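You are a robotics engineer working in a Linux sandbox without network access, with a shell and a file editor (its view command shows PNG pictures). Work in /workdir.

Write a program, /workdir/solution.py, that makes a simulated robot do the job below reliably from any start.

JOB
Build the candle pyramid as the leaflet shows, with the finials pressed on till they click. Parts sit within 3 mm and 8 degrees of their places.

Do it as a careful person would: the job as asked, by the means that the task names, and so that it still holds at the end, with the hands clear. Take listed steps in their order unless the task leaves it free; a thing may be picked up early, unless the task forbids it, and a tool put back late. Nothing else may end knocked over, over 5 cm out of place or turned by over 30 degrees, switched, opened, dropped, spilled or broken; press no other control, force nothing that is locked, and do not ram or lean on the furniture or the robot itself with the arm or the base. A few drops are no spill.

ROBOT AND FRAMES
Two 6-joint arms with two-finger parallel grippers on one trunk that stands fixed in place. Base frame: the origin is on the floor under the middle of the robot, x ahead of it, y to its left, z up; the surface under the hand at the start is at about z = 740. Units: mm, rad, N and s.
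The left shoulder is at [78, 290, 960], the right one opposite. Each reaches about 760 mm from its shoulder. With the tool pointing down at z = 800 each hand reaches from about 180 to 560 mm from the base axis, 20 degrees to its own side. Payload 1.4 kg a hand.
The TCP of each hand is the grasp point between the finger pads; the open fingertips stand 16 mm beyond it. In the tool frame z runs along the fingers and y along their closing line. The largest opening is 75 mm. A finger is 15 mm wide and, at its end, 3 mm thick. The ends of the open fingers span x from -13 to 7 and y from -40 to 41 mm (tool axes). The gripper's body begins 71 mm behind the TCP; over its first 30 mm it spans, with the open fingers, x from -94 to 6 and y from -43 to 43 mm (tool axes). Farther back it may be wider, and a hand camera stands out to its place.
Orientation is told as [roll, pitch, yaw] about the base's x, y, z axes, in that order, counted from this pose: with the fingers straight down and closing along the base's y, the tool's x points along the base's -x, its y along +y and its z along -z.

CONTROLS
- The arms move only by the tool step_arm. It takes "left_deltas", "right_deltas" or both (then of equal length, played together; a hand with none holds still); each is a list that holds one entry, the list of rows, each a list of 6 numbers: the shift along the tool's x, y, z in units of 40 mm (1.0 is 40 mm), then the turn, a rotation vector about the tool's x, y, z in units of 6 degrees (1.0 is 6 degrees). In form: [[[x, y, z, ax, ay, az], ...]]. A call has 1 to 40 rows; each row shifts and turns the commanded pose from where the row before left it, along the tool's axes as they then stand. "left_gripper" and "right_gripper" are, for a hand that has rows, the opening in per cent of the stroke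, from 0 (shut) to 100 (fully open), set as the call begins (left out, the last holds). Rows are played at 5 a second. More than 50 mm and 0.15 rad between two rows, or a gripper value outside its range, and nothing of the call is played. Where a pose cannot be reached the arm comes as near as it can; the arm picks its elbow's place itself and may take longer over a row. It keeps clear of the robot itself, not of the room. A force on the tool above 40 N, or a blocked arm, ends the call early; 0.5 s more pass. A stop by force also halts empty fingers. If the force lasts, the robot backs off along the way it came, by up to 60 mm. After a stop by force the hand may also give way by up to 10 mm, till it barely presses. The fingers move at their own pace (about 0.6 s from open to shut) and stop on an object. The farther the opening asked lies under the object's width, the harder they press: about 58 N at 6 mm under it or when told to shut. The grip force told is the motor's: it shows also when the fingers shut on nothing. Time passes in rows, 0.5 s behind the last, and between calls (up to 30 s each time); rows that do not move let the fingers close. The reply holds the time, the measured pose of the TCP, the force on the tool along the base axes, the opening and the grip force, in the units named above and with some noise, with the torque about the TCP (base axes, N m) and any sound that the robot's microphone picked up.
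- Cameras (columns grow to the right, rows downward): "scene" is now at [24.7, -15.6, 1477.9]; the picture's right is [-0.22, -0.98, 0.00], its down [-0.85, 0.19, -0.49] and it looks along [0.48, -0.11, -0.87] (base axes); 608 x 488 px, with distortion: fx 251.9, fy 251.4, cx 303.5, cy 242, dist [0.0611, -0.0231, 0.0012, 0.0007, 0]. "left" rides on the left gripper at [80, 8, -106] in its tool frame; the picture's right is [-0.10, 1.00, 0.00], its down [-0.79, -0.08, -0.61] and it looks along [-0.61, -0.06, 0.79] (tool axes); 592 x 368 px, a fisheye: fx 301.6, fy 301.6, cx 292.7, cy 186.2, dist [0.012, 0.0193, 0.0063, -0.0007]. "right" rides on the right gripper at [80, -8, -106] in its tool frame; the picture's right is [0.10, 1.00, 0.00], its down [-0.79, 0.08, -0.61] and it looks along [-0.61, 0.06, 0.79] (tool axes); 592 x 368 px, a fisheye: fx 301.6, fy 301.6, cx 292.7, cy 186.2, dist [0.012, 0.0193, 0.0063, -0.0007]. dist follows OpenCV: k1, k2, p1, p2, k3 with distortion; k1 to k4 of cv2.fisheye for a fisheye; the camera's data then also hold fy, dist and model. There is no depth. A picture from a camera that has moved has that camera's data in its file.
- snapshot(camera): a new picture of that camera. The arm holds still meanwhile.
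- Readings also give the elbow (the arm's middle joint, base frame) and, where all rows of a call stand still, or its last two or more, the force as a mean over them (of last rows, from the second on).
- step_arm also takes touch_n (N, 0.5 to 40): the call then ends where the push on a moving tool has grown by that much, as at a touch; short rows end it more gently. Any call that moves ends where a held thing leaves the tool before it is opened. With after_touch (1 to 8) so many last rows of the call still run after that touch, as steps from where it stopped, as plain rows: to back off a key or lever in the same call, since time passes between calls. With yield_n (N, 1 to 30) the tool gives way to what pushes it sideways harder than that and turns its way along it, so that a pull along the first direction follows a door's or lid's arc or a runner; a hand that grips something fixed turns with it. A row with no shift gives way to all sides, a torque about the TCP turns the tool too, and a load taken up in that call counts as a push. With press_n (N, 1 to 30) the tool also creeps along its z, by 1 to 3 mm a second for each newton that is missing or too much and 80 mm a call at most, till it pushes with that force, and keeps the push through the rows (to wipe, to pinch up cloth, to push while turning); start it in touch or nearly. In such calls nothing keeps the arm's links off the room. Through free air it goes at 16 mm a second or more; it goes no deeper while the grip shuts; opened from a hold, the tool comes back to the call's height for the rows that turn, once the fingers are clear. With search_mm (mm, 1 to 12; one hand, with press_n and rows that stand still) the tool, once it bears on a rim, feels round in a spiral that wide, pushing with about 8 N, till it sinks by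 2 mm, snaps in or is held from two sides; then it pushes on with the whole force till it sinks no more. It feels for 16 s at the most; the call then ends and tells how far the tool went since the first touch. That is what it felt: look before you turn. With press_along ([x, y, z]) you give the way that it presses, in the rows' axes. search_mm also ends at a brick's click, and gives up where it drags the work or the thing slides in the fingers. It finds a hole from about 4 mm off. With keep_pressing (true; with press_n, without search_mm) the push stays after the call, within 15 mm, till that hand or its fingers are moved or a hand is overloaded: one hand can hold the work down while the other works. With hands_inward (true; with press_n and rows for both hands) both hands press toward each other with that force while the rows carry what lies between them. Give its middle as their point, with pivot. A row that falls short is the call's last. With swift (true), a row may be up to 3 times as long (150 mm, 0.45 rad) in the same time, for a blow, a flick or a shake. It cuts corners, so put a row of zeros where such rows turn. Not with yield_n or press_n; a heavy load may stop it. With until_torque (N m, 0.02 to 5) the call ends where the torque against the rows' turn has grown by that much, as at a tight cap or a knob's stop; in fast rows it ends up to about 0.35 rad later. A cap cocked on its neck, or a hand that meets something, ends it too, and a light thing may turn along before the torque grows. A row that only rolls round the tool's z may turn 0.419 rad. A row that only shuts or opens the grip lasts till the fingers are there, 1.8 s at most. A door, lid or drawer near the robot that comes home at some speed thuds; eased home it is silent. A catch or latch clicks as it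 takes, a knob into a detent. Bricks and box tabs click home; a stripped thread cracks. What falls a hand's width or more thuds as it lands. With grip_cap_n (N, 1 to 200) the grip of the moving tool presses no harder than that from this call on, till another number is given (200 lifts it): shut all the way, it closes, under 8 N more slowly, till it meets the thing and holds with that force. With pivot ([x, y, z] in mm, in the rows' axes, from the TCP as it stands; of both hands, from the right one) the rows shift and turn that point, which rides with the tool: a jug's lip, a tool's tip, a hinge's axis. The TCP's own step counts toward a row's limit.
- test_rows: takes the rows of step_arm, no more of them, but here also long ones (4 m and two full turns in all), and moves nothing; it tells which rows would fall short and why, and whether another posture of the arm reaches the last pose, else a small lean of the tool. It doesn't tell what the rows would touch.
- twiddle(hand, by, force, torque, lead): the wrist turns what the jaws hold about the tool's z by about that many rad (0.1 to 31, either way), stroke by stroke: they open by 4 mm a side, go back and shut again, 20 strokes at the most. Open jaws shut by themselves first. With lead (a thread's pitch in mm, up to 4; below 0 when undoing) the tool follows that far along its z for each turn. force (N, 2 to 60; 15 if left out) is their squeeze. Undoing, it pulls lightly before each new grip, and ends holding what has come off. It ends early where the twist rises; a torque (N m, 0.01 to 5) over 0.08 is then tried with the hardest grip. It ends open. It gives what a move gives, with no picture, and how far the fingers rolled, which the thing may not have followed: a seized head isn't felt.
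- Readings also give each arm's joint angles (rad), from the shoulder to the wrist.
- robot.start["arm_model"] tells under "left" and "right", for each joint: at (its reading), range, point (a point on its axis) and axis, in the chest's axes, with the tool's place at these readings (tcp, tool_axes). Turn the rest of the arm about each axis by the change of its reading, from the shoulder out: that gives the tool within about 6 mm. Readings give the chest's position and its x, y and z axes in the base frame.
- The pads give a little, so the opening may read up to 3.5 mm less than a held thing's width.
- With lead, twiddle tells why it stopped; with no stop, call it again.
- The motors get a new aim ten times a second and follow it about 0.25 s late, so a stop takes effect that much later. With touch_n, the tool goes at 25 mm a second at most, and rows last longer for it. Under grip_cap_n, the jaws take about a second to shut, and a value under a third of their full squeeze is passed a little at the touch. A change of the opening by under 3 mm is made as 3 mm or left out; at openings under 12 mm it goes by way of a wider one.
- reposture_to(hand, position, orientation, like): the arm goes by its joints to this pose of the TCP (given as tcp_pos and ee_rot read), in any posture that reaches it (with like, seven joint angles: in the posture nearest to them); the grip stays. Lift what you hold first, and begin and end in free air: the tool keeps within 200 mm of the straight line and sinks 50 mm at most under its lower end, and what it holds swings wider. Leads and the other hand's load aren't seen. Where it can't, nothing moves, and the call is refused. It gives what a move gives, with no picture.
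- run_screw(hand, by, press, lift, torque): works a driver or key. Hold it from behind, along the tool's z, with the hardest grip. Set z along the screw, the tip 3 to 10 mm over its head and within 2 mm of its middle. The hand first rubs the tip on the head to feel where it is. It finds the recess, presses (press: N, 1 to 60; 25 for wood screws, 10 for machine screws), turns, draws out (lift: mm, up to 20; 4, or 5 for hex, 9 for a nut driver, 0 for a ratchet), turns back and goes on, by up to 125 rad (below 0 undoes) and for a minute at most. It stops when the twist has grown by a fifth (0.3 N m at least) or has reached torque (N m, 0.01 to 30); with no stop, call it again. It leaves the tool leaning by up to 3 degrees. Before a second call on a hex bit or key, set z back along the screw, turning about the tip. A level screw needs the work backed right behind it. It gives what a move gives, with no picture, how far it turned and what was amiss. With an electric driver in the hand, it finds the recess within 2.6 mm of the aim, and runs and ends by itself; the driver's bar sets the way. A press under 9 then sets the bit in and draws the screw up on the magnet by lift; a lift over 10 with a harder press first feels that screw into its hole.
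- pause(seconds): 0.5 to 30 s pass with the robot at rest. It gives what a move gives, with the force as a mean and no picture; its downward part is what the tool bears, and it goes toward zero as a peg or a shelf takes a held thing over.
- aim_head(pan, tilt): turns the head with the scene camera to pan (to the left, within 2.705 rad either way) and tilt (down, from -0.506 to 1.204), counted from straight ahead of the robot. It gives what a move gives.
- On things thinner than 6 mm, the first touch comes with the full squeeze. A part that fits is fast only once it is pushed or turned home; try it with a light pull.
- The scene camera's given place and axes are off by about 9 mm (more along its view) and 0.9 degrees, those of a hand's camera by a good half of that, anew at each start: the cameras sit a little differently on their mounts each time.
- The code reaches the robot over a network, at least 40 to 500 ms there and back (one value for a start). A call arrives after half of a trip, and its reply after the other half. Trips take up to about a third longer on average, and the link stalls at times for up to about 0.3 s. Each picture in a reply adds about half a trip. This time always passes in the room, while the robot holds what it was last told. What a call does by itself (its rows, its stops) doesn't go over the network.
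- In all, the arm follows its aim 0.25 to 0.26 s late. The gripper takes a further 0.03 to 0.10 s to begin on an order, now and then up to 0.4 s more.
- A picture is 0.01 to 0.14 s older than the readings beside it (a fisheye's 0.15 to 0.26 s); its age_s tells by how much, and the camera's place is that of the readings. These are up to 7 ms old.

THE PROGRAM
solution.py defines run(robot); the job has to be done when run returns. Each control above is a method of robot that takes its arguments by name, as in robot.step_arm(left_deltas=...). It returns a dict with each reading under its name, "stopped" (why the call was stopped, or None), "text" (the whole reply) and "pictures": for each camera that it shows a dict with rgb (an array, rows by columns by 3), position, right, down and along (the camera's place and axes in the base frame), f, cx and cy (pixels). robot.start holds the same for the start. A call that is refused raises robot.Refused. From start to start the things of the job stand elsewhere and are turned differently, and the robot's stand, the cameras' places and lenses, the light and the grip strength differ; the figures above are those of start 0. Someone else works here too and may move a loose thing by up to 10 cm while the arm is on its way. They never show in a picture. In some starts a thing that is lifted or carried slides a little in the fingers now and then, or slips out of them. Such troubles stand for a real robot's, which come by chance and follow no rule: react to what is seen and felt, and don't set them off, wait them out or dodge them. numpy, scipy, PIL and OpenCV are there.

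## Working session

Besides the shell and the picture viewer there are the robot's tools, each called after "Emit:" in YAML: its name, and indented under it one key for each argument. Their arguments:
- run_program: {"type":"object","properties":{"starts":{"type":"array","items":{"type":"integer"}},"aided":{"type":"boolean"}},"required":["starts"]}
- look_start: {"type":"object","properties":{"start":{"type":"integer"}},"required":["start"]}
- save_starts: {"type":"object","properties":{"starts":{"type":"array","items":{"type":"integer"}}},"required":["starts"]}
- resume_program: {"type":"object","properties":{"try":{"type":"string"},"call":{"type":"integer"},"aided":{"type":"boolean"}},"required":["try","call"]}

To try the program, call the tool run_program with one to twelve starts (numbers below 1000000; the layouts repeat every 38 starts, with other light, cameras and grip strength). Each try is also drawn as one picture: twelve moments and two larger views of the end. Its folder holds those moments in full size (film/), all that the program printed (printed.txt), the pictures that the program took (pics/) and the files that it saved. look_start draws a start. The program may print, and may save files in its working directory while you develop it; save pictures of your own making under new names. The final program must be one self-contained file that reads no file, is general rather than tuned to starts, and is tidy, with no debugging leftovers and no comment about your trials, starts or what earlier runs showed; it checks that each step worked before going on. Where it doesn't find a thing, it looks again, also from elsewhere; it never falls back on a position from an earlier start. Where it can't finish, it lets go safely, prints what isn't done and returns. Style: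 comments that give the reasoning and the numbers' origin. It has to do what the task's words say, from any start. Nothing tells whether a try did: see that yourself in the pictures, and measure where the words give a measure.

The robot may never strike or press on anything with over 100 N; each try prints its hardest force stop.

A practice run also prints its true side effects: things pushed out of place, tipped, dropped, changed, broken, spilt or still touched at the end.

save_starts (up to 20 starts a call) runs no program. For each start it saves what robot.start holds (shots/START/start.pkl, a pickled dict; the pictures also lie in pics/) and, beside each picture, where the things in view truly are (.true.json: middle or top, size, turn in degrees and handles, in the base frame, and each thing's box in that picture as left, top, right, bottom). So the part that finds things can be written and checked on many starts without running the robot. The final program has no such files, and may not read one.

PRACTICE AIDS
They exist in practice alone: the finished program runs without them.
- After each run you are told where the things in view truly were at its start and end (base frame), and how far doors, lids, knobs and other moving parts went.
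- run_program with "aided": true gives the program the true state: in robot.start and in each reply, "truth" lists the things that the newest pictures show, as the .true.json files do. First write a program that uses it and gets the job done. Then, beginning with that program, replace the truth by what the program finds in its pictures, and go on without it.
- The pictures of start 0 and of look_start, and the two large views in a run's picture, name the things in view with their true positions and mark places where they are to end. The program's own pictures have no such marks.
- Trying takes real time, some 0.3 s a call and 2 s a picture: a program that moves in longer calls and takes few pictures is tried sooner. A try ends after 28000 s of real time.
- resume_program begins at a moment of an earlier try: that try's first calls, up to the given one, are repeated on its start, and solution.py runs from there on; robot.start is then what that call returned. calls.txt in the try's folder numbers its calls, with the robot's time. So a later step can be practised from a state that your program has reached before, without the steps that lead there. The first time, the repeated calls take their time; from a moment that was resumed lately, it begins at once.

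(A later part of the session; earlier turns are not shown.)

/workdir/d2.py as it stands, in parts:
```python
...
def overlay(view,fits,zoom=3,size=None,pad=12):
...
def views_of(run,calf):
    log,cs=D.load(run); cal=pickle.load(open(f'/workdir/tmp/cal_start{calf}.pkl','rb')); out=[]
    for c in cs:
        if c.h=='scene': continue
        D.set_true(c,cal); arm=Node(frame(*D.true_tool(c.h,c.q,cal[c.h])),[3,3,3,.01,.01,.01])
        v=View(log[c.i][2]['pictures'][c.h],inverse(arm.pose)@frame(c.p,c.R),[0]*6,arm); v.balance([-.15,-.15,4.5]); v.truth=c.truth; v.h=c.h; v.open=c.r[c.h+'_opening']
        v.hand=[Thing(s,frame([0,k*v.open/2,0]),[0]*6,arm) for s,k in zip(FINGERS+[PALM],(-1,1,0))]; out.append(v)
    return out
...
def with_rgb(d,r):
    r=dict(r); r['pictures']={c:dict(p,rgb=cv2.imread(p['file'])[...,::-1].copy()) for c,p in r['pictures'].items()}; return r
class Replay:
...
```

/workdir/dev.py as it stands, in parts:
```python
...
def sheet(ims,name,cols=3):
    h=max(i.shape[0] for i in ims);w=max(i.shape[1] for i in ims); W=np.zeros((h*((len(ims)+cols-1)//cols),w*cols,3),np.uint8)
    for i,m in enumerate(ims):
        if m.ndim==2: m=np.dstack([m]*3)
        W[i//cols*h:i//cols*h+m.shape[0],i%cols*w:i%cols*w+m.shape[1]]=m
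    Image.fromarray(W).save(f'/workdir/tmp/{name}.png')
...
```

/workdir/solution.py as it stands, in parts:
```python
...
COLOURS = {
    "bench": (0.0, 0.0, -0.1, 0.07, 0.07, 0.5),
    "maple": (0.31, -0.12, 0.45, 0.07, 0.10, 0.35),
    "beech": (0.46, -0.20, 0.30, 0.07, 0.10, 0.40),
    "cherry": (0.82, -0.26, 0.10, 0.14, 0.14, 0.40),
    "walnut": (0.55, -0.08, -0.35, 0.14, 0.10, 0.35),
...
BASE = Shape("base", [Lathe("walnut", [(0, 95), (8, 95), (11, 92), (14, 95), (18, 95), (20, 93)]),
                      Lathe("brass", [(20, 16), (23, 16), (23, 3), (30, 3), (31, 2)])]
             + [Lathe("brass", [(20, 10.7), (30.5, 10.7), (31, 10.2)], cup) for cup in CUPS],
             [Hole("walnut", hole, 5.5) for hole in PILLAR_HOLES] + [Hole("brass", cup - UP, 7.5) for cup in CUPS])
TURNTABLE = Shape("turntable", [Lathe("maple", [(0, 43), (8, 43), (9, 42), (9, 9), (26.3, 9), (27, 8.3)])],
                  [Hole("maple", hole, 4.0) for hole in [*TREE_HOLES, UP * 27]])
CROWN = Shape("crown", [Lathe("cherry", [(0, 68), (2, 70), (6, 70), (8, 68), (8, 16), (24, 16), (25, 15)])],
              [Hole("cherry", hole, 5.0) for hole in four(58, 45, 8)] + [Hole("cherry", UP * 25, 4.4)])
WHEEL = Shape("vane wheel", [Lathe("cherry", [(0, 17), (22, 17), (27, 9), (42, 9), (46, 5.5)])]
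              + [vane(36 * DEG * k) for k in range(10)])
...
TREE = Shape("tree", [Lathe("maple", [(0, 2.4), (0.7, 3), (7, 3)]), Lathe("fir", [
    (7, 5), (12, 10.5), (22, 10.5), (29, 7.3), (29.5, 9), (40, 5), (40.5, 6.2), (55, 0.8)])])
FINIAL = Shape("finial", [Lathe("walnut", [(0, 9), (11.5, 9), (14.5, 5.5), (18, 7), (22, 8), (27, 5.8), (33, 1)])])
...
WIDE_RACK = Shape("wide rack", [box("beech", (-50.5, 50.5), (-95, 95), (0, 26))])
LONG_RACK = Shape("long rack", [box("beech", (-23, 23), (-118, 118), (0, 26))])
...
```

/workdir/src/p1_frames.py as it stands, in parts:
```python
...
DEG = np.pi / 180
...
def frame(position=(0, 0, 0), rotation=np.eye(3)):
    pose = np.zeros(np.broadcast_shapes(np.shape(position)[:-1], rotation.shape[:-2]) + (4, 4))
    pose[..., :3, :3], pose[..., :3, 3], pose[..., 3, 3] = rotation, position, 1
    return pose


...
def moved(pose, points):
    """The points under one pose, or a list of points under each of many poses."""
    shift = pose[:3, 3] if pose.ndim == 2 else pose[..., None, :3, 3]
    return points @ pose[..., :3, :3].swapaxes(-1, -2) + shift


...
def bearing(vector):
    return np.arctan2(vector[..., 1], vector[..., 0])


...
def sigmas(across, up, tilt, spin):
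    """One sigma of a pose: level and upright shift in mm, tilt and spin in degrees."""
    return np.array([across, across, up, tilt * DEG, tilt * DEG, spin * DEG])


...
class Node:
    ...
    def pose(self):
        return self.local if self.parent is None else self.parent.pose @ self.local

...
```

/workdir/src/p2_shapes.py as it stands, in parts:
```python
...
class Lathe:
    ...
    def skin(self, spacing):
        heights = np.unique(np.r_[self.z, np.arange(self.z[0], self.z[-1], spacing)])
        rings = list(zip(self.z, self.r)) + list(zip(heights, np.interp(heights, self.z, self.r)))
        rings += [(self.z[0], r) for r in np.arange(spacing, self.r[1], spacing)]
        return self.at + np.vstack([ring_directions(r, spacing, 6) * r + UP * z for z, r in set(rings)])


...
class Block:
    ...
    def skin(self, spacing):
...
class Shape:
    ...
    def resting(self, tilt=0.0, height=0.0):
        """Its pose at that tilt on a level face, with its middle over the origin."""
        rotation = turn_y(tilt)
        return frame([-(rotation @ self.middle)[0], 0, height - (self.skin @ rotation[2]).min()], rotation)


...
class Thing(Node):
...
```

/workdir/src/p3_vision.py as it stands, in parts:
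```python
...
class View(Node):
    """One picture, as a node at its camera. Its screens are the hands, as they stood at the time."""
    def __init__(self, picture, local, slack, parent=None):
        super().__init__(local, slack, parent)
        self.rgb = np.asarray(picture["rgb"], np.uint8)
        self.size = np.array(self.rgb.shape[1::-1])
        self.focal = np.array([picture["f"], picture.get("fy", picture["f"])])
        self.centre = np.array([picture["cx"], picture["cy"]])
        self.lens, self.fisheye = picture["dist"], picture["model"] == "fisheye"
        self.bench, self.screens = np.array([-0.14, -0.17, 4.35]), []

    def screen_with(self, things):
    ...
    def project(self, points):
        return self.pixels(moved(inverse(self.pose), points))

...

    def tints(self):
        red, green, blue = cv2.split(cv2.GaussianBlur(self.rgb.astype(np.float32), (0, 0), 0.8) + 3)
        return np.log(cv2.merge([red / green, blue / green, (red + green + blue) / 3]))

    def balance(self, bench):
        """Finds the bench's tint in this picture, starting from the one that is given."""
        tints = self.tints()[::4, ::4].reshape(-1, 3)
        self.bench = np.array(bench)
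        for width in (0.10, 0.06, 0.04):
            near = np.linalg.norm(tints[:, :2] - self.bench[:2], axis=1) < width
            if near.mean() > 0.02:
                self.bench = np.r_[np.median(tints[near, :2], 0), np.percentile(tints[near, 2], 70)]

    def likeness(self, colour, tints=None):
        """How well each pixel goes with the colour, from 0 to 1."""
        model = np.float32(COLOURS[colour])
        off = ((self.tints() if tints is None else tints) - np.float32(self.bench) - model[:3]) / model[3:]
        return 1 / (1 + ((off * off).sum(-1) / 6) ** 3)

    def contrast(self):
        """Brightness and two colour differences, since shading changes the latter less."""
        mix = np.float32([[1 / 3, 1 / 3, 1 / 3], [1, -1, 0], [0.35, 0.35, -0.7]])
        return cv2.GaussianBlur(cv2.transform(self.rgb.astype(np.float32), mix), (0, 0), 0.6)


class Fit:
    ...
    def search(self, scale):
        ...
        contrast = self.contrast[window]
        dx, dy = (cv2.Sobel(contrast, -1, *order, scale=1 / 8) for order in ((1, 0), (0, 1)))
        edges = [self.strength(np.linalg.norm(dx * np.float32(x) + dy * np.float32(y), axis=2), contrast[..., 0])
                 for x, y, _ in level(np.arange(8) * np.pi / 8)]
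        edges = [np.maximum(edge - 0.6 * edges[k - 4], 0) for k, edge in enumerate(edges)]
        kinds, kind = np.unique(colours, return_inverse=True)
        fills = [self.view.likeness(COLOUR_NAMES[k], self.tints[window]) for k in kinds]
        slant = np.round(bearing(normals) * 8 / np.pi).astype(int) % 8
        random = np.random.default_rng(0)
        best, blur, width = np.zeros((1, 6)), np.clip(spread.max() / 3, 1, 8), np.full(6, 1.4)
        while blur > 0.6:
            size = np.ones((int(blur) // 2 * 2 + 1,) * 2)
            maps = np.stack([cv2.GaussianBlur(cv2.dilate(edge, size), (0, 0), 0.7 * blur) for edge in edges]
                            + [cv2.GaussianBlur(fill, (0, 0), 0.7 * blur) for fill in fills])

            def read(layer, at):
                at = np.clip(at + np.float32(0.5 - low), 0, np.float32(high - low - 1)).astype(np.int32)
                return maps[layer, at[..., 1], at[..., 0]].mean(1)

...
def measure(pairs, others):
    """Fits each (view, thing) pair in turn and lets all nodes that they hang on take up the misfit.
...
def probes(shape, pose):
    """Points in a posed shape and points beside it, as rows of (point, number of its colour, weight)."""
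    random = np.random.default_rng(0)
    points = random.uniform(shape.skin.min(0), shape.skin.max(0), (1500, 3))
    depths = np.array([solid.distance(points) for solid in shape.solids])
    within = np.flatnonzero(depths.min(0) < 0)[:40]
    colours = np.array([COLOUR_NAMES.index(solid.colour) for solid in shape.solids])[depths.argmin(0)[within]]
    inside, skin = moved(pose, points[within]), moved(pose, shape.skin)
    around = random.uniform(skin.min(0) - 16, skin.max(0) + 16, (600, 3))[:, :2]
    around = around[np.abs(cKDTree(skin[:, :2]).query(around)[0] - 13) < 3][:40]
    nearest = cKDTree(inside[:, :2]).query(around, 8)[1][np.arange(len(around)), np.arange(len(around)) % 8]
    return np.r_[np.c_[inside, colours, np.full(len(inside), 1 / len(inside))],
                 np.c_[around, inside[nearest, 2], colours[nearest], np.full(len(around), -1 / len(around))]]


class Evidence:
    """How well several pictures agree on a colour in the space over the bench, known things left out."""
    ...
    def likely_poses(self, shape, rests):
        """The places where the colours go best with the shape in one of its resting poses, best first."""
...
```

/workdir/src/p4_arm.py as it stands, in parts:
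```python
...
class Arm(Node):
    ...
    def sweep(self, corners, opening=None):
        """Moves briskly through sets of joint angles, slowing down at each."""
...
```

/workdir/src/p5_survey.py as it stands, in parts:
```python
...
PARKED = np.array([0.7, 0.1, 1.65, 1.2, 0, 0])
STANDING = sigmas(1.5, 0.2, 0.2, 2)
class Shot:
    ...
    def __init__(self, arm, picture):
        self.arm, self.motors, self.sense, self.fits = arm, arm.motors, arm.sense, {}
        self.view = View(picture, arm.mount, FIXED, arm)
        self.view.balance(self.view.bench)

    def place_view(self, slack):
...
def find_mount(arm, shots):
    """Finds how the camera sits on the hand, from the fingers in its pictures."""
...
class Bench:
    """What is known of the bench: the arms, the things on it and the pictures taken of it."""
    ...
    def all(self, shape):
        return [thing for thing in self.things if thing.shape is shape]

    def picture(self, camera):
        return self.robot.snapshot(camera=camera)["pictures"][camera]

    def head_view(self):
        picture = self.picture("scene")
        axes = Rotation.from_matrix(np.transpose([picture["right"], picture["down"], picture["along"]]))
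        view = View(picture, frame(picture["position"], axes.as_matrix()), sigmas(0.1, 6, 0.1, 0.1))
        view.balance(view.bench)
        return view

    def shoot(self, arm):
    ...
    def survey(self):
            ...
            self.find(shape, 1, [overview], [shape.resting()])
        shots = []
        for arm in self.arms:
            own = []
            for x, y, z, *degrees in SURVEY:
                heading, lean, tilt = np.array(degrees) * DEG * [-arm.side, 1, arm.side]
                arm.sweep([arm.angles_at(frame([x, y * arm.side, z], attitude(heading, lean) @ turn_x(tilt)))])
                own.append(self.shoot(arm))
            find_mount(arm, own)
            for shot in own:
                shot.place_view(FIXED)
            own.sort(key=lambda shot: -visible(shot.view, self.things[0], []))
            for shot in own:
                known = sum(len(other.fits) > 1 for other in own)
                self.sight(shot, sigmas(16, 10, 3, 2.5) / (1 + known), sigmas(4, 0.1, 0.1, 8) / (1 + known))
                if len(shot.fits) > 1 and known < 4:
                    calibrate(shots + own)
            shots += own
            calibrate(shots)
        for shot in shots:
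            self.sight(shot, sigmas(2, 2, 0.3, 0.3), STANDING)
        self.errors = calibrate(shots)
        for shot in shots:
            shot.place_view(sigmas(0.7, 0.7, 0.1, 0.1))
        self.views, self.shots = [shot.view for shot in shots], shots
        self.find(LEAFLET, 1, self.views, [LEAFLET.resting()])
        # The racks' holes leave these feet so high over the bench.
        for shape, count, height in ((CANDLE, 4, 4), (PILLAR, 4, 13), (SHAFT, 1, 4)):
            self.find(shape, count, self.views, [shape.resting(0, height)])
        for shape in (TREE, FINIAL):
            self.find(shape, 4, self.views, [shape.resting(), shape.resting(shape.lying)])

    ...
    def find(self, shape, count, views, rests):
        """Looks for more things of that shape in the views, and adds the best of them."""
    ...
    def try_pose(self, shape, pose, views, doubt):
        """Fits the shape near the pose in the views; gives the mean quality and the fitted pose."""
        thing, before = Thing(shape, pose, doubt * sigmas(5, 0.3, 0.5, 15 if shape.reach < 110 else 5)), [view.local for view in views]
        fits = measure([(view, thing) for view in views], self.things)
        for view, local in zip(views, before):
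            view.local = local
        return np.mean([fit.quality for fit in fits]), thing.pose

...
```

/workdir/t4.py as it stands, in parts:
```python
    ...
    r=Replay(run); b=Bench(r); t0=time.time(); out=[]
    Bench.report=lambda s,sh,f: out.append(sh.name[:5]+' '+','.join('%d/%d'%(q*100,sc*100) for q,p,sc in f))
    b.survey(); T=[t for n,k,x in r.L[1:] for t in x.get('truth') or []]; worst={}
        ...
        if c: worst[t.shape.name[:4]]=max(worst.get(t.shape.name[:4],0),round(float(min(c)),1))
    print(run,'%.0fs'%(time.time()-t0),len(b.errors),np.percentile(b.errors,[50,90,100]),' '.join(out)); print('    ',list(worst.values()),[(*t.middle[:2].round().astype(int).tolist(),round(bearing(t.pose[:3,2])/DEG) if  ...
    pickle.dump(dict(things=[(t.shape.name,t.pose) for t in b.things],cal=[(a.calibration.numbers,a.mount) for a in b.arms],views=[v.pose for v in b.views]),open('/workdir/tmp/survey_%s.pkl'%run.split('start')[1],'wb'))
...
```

View /workdir/tmp/a.png

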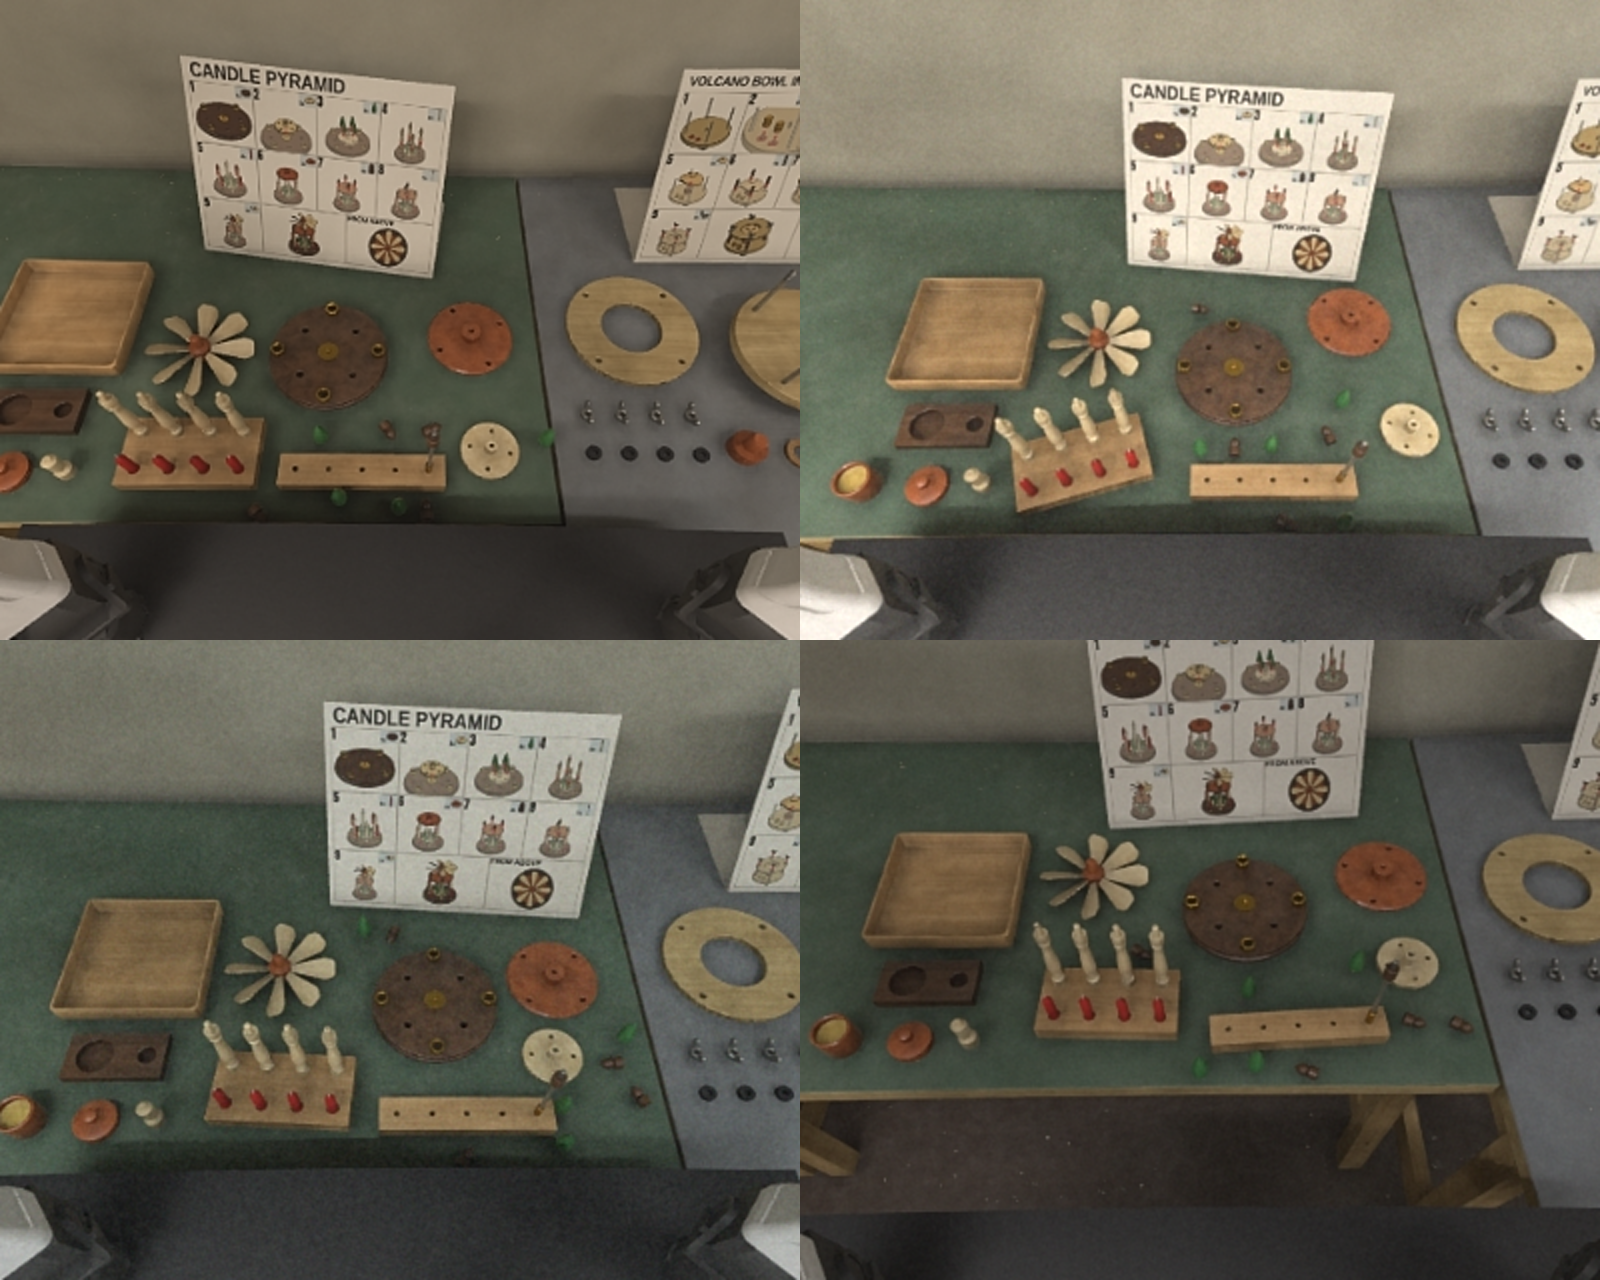

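```bash
cd /workdir && python - <<'E'
s=open('src/p3_vision.py').read()
old=s[s.index("    def tints(self):"):s.index("    def contrast(self):")]
new='''    def tints(self):
        """For each pixel the three numbers of its colour, and how much shade lies on the bench near it."""
        red, green, blue = cv2.split(cv2.GaussianBlur(self.rgb.astype(np.float32), (0, 0), 0.8) + 3)
        return cv2.merge([np.log(red / green), np.log(blue / green), np.log((red + green + blue) / 3),
                          cv2.resize(self.shade, red.shape[::-1])])

    def balance(self):
        """Finds the bench's tint in this picture, starting from the usual one, and the shade on it."""
        tints = self.tints()[2::4, 2::4]
        for width in (0.10, 0.06, 0.04):
            near = np.linalg.norm(tints[..., :2] - self.bench[:2], axis=2) < width
            if near.mean() > 0.02:
                self.bench = np.r_[np.median(tints[near, :2], 0), np.percentile(tints[near, 2], 70)]
        near = np.linalg.norm(tints[..., :2] - self.bench[:2], axis=2) < 0.12
        total, weight = (cv2.GaussianBlur(near * value, (0, 0), 2.5) for value in (self.bench[2] - tints[..., 2], 1.0))
        self.shade = np.float32(total / (weight + 0.05)).clip(0)

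    def likeness(self, colour, tints=None):
        """How well each pixel goes with the colour, lit or shaded, from 0 to 1."""
        model, tints = np.float32(COLOURS[colour]), self.tints() if tints is None else tints
        off = tints[..., :3] - np.float32(self.bench) - model[:3]
        off[..., 2] += np.clip(-off[..., 2], 0, tints[..., 3])
        return 1 / (1 + (((off / model[3:]) ** 2).sum(-1) / 6) ** 3)

'''
s=s.replace(old,new)
s=s.replace("""        self.bench, self.screens = np.array([-0.14, -0.17, 4.35]), []
""","""        self.bench, self.shade, self.screens = np.array([-0.14, -0.17, 4.35]), np.zeros((1, 1), np.float32), []
        self.balance()
""")
open('src/p3_vision.py','w').write(s)
s=open('src/p5_survey.py').read()
s=s.replace("        self.view.balance(self.view.bench)\n","")
s=s.replace("""        view = View(picture, frame(picture["position"], axes.as_matrix()), sigmas(0.1, 6, 0.1, 0.1))
        view.balance(view.bench)
        return view
""","""        view = View(picture, frame(picture["position"], axes.as_matrix()), sigmas(12, 8, 0.8, 1.2))
        large = [Thing(thing.shape, thing.pose, STANDING) for thing in self.things if thing.shape.radius > 40]
        measure([(view, thing) for thing in large], large)
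        view.slack = sigmas(1, 1 if large else 6, 0.1, 0.1)
        return view
""")
s=s.replace("""            find_mount(arm, own)
""","""            arm.sweep([PARKED * [arm.side, 1, 1, 1, 1, 1]])
            find_mount(arm, own)
""")
s=s.replace("""        self.views, self.shots = [shot.view for shot in shots], shots
        self.find(LEAFLET, 1, self.views, [LEAFLET.resting()])
""","""        self.views, self.shots = [self.head_view()] + [shot.view for shot in shots], shots
        self.find(LEAFLET, 1, self.views[:1], [LEAFLET.resting()])
""")
open('src/p5_survey.py','w').write(s)
s=open('d2.py').read()
s=s.replace("""            s.n+=1
            while""","""            if name=='snapshot' and k['camera']=='scene' and s.n>10 and len(s.L)<70: return with_rgb(s.d,s.L[4][2])
            s.n+=1
            while""").replace("v.balance([-.15,-.15,4.5]); ","")
open('d2.py','w').write(s)
s=open('t4.py').read()
s=s.replace("out.append(sh.name[:5]","sh in(LEAFLET,FINIAL,TREE,WIDE_RACK) and out.append(sh.name[:5]").replace("list(worst.values()),","")
open('t4.py','w').write(s)
E
(python t4.py 017_start0 017_start1 017_start2 017_start3 018_start{5,7,11,13} > tmp/o1.txt 2>&1 &  python t4.py 018_start{16,18,22,25,28,31,35} > tmp/o2.txt 2>&1; wait); cat tmp/o1.txt tmp/o2.txt
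```

```text
Traceback (most recent call last):
  File "/workdir/t4.py", line 6, in <module>
    b.survey(); T=[t for n,k,x in r.L[1:] for t in x.get('truth') or []]; worst={}
    ~~~~~~~~^^
  File "/workdir/src/p5_survey.py", line 110, in survey
    overview = self.head_view()
  File "/workdir/src/p5_survey.py", line 97, in head_view
    measure([(view, thing) for thing in large], large)
    ~~~~~~~^^^^^^^^^^^^^^^^^^^^^^^^^^^^^^^^^^^^^^^^^^^
  File "/workdir/src/p3_vision.py", line 247, in measure
    covariance = np.diag(np.concatenate([node.slack for node in nodes]) ** 2)
                         ~~~~~~~~~~~~~~^^^^^^^^^^^^^^^^^^^^^^^^^^^^^^^^
ValueError: need at least one array to concatenate
Traceback (most recent call last):
  File "/workdir/t4.py", line 6, in <module>
    b.survey(); T=[t for n,k,x in r.L[1:] for t in x.get('truth') or []]; worst={}
    ~~~~~~~~^^
  File "/workdir/src/p5_survey.py", line 110, in survey
    overview = self.head_view()
  File "/workdir/src/p5_survey.py", line 97, in head_view
    measure([(view, thing) for thing in large], large)
    ~~~~~~~^^^^^^^^^^^^^^^^^^^^^^^^^^^^^^^^^^^^^^^^^^^
  File "/workdir/src/p3_vision.py", line 247, in measure
    covariance = np.diag(np.concatenate([node.slack for node in nodes]) ** 2)
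                         ~~~~~~~~~~~~~~^^^^^^^^^^^^^^^^^^^^^^^^^^^^^^^^
ValueError: need at least one array to concatenate
```

```bash
cd /workdir && sed -i 's/np.diag(np.concatenate(\[node.slack for node in nodes\]) \*\* 2)/np.diag(np.ravel([node.slack for node in nodes]) ** 2)/' src/p3_vision.py && cat > all4.sh <<'E'
(python t4.py 017_start0 017_start1 017_start2 017_start3 018_start{5,7,11,13} > tmp/o1.txt 2>&1 &  python t4.py 018_start{16,18,22,25,28,31,35} > tmp/o2.txt 2>&1; wait); cat tmp/o1.txt tmp/o2.txt
E
bash all4.sh
```

```text
017_start0 22s 69 [3.6 6.8 9.5] wide  25/67,84/63,84/62 leafl 47/41,30/38,39/36 tree 64/63,61/62,60/60,65/59 finia 81/67,77/67,75/61,79/59,43/46,44/40
     [(328, -266, 139), (565, -345, -33), (328, -349, -144), (305, -116, -15)]
017_start1 22s 74 [ 4.6  8.4 11.2] wide  84/62,28/60,84/59 leafl 74/38,43/37,45/35 tree 64/58,58/54,60/54,58/53 finia 79/67,73/63,81/63,86/59,38/44,40/42
     [(498, -351, 51), (304, -64, 31), (382, -333, -105), (321, -351, -68)]
017_start2 21s 73 [ 3.5  8.9 14. ] wide  44/62,80/61,12/60 leafl 73/36,30/35,42/30 tree 60/64,64/63,61/52,58/50 finia 69/72,80/59,73/55,80/53,31/44,49/44
     [(720, -150, 174), (356, -144, 73), (352, -186, 27), (353, -401, 120)]
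017_start3 22s 69 [ 7.3 13.3 39.7] wide  83/71,25/61,68/59 leafl 10/32,32/30,12/30 tree 67/62,67/61,61/56,51/44 finia 81/75,83/69,83/61,51/54,56/45,28/43
     [(561, 10, -99), (304, -42, -4), (323, -185, 16), (671, -32, 93)]
018_start5 21s 68 [ 3.6  8.8 18.8] wide  63/68,59/62,47/54 leafl 16/38,15/37,14/37 tree 53/59,56/58,60/56,55/55 finia 65/77,82/73,79/70,81/62,43/50,43/48
     [(378, -28, 80), (330, -29, -50), (242, -159, 17), (571, 58, 145)]
018_start7 21s 76 [ 4.3  7.5 14.2] wide  27/63,80/61,39/57 leafl 44/41,29/40,45/39 tree 63/64,66/61,57/58,66/56 finia 84/76,87/75,85/72,84/60,41/44,39/40
     [(467, -104, 85), (462, -53, -84), (546, -167, -2), (387, -288, -13)]
018_start11 23s 78 [ 4.1  7.5 12.2] wide  46/62,81/56,27/51 leafl 70/40,23/40,42/32 tree 58/62,60/53,53/51,50/50,50/43 finia 76/76,76/73,73/70,78/67,41/40,49/38
     [(743, -67, 117), (537, -131, 2), (400, -236, -18), (469, -160, -101)]
018_start13 20s 72 [ 4.9  9.3 14.3] wide  79/60,71/59,33/55 leafl 34/38,25/37,18/33 tree 65/62,60/62,70/60,53/54 finia 83/75,80/74,83/69,82/63,27/49,46/46
     [(447, 102, -166), (437, -25, -169), (343, -114, -61), (345, -176, 28)]
018_start16 22s 71 [ 5.  10.2 17.7] wide  83/75,67/64,26/58 leafl 13/35,9/32,11/32 tree 61/61,60/57,49/50,74/49 finia 83/69,83/61,76/60,80/59,48/52,40/45
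     [(368, -77, -21), (241, -99, 91), (285, -354, -165), (358, -420, -29)]
018_start18 22s 70 [ 4.2  7.7 12.1] wide  82/70,81/65,29/63 leafl 16/32,11/30,8/30 tree 65/58,64/57,62/54,64/53 finia 74/76,84/71,83/63,69/53,49/51,47/44
     [(345, -301, 93), (571, 18, 160), (297, -330, 25), (209, -86, -33)]
018_start22 22s 68 [ 4.3  8.3 11.7] wide  69/64,26/64,69/62 leafl 13/42,5/37,13/35 tree 63/62,67/61,63/60,55/56 finia 82/71,80/71,51/51,66/51,50/50,41/50
     [(319, -44, -66), (316, 22, -145), (191, 199, -132), (200, -33, 4)]
018_start25 22s 76 [2.8 5.  7.5] wide  50/60,83/58,82/57 leafl 39/42,74/38,18/30 tree 63/62,65/62,61/60,63/50 finia 82/75,82/71,85/65,83/62,35/43,44/43
     [(458, -115, 158), (573, -170, -130), (413, -191, -142), (487, -189, 'up')]
018_start28 22s 72 [ 3.8  7.2 15.5] wide  83/67,82/62,83/61 leafl 12/42,14/38,27/37 tree 65/59,66/58,55/55,64/55 finia 77/72,80/72,82/63,80/59,45/49,44/44
     [(407, -185, -171), (364, -104, 65), (269, -260, -2), (286, -317, -142)]
018_start31 23s 64 [ 4.7  7.9 24.8] wide  48/61,39/58,35/58 leafl 72/39,12/37,43/34 tree 66/63,62/55,56/52,61/50 finia 76/69,77/59,81/59,77/58,40/40,32/40
     [(561, -238, -33), (394, -374, -140), (361, -324, -52), (364, -188, 20)]
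018_start35 23s 74 [ 4.   8.9 14. ] wide  24/65,41/62,83/60 leafl 70/39,12/38,40/31 tree 62/62,64/61,62/60,62/56 finia 67/71,84/64,83/63,79/60,42/45,38/43
     [(344, -119, 65), (418, -272, -108), (411, -333, -119), (532, 108, -122)]
```

```bash
cd /workdir && cat > t6.py <<'E'
from d2 import *
ims=[]
for run in '017_start0 017_start1 017_start2 017_start3 018_start5 018_start7 018_start11 018_start13 018_start16 018_start18 018_start22 018_start25 018_start28 018_start31 018_start35'.split():
    r=Replay(run); b=Bench(r); out=[]
    Bench.report=lambda s,sh,f: sh in(LEAFLET,WIDE_RACK,LONG_RACK) and out.append(sh.name[:5]+' '+','.join('%d/%d'%(q*100,sc*100) for q,p,sc in f))
    v=b.head_view()
    for shape in (BASE, CROWN, WHEEL, TURNTABLE, LONG_RACK, WIDE_RACK, LEAFLET): b.find(shape,1,[v],[shape.resting()])
    fits=measure([(v,t) for t in b.things],b.things); l=b.all(LEAFLET)
    print(run,*out,[((t.place-b.things[0].place).round()[:2],round(bearing(t.pose[:3,0])/DEG)) for t in l]); ims.append(overlay(v,fits,size=380))
sheet(ims,5)
E
grep -n "def sheet" -A8 dev.py
python - <<'E'
s=open('/workdir/src/p5_survey.py').read()
s=s.replace("sigmas(5, 0.3, 0.5, 15 if shape.reach < 110 else 5))","sigmas(max(5, shape.reach / 10), 0.3, 0.5, 15 if shape.reach < 110 else 6))")
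open('/workdir/src/p5_survey.py','w').write(s)
s=open('/workdir/src/p3_vision.py').read()
s=s.replace("""    random = np.random.default_rng(0)
    points = random.uniform(shape.skin.min(0), shape.skin.max(0), (1500, 3))""","""    random, count = np.random.default_rng(0), max(40, int(shape.reach))
    points = random.uniform(shape.skin.min(0), shape.skin.max(0), (40 * count, 3))""").replace("< 0)[:40]","< 0)[:count]").replace("< 3][:40]","< 3][:count]").replace("+ 16, (600, 3))","+ 16, (15 * count, 3))")
open('/workdir/src/p3_vision.py','w').write(s)
E
python t6.py
```

```text
13:def sheet(ims,name,cols=3):
14-    h=max(i.shape[0] for i in ims);w=max(i.shape[1] for i in ims); W=np.zeros((h*((len(ims)+cols-1)//cols),w*cols,3),np.uint8)
15-    for i,m in enumerate(ims):
16-        if m.ndim==2: m=np.dstack([m]*3)
17-        W[i//cols*h:i//cols*h+m.shape[0],i%cols*w:i%cols*w+m.shape[1]]=m
18-    Image.fromarray(W).save(f'/workdir/tmp/{name}.png')
19-def mount(h):
20-    s=SIDE[h]; U,_,V=np.linalg.svd(np.array([[-.0975*s,-.7878,-.6081],[.9952,-.0772*s,-.0596*s],[0,-.611,.7916]])); return np.array([80,8.*s,-106]),U@V
21-def grav(h,q):
017_start0 long  96/84,96/69,50/53 wide  84/68,45/62,39/54 leafl 73/38,73/37,53/37 [(array([175.,  88.]), -2)]
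017_start1 long  96/77,50/56,49/56 wide  85/69,34/56,24/56 leafl 74/42,74/35,74/35 [(array([221., -55.]), 2)]
017_start2 long  95/79,53/52,45/51 wide  76/57,44/56,40/52 leafl 69/50,63/45,73/45 [(array([202., -35.]), -1)]
017_start3 long  81/87,51/56,58/55 wide  83/72,26/60,28/54 leafl 13/40,13/40,5/36 []
018_start5 long  83/88,22/54,36/50 wide  62/69,65/54,33/54 leafl 18/39,19/37,22/36 []
018_start7 long  92/81,45/57,54/51 wide  28/63,81/61,47/56 leafl 65/47,62/47,65/45 [(array([149.,  90.]), 3)]
018_start11 long  94/77,38/54,47/48 wide  46/59,80/57,23/51 leafl 73/54,73/48,73/45 [(array([206., -19.]), 4)]
018_start13 long  96/85,45/55,46/54 wide  62/62,79/62,62/59 leafl 26/41,71/40,69/38 [(array([164., 102.]), -1)]
018_start16 long  93/85,83/59,53/56 wide  83/70,44/53,26/52 leafl 9/37,15/36,5/36 []
018_start18 long  69/86,40/60,36/55 wide  83/72,35/57,29/56 leafl 17/36,16/35,13/35 []
018_start22 long  93/87,44/56,37/52 wide  74/69,62/60,62/56 leafl 14/39,71/34,18/34 [(array([202.,  33.]), -9)]
018_start25 long  97/84,25/58,50/50 wide  85/62,26/53,51/52 leafl 79/53,77/49,77/49 [(array([200., 105.]), -2)]
018_start28 long  92/86,49/54,49/54 wide  83/71,25/62,23/57 leafl 17/40,6/38,76/38 [(array([187., -42.]), 2)]
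018_start31 long  95/75,48/55,50/52 wide  46/60,82/58,46/54 leafl 76/55,76/45,76/45 [(array([223., -14.]), 3)]
018_start35 long  95/76,33/56,71/55 wide  83/64,26/63,41/59 leafl 76/52,76/47,76/44 [(array([189.,  10.]), 4)]
```

View /workdir/tmp/a.png

```text
The path /workdir/tmp/a.png does not exist. Please provide a valid path.
```

```bash
cd /workdir && sed -i "s/sheet(ims,5)/sheet(ims,'a',5)/" t6.py && cat > t7.py <<'E'
from d2 import *
ims=[]
for run in '017_start3 018_start5 018_start16 018_start18'.split():
    r=Replay(run); b=Bench(r); v=b.head_view()
    im=np.dstack([np.uint8(v.likeness('paper')*200)]*3)
    for k,(s,p) in enumerate(Evidence([v],[]).likely_poses(LEAFLET,[LEAFLET.resting()])[:3]):
        cv2.polylines(im,[cv2.convexHull(np.int32(v.project(moved(p,LEAFLET.skin))))],True,[(255,0,0),(0,255,0),(0,100,255)][k])
    ims.append(im[:330])
sheet(ims,'a',2)
E
python t7.py
```

```text
(no output)
```

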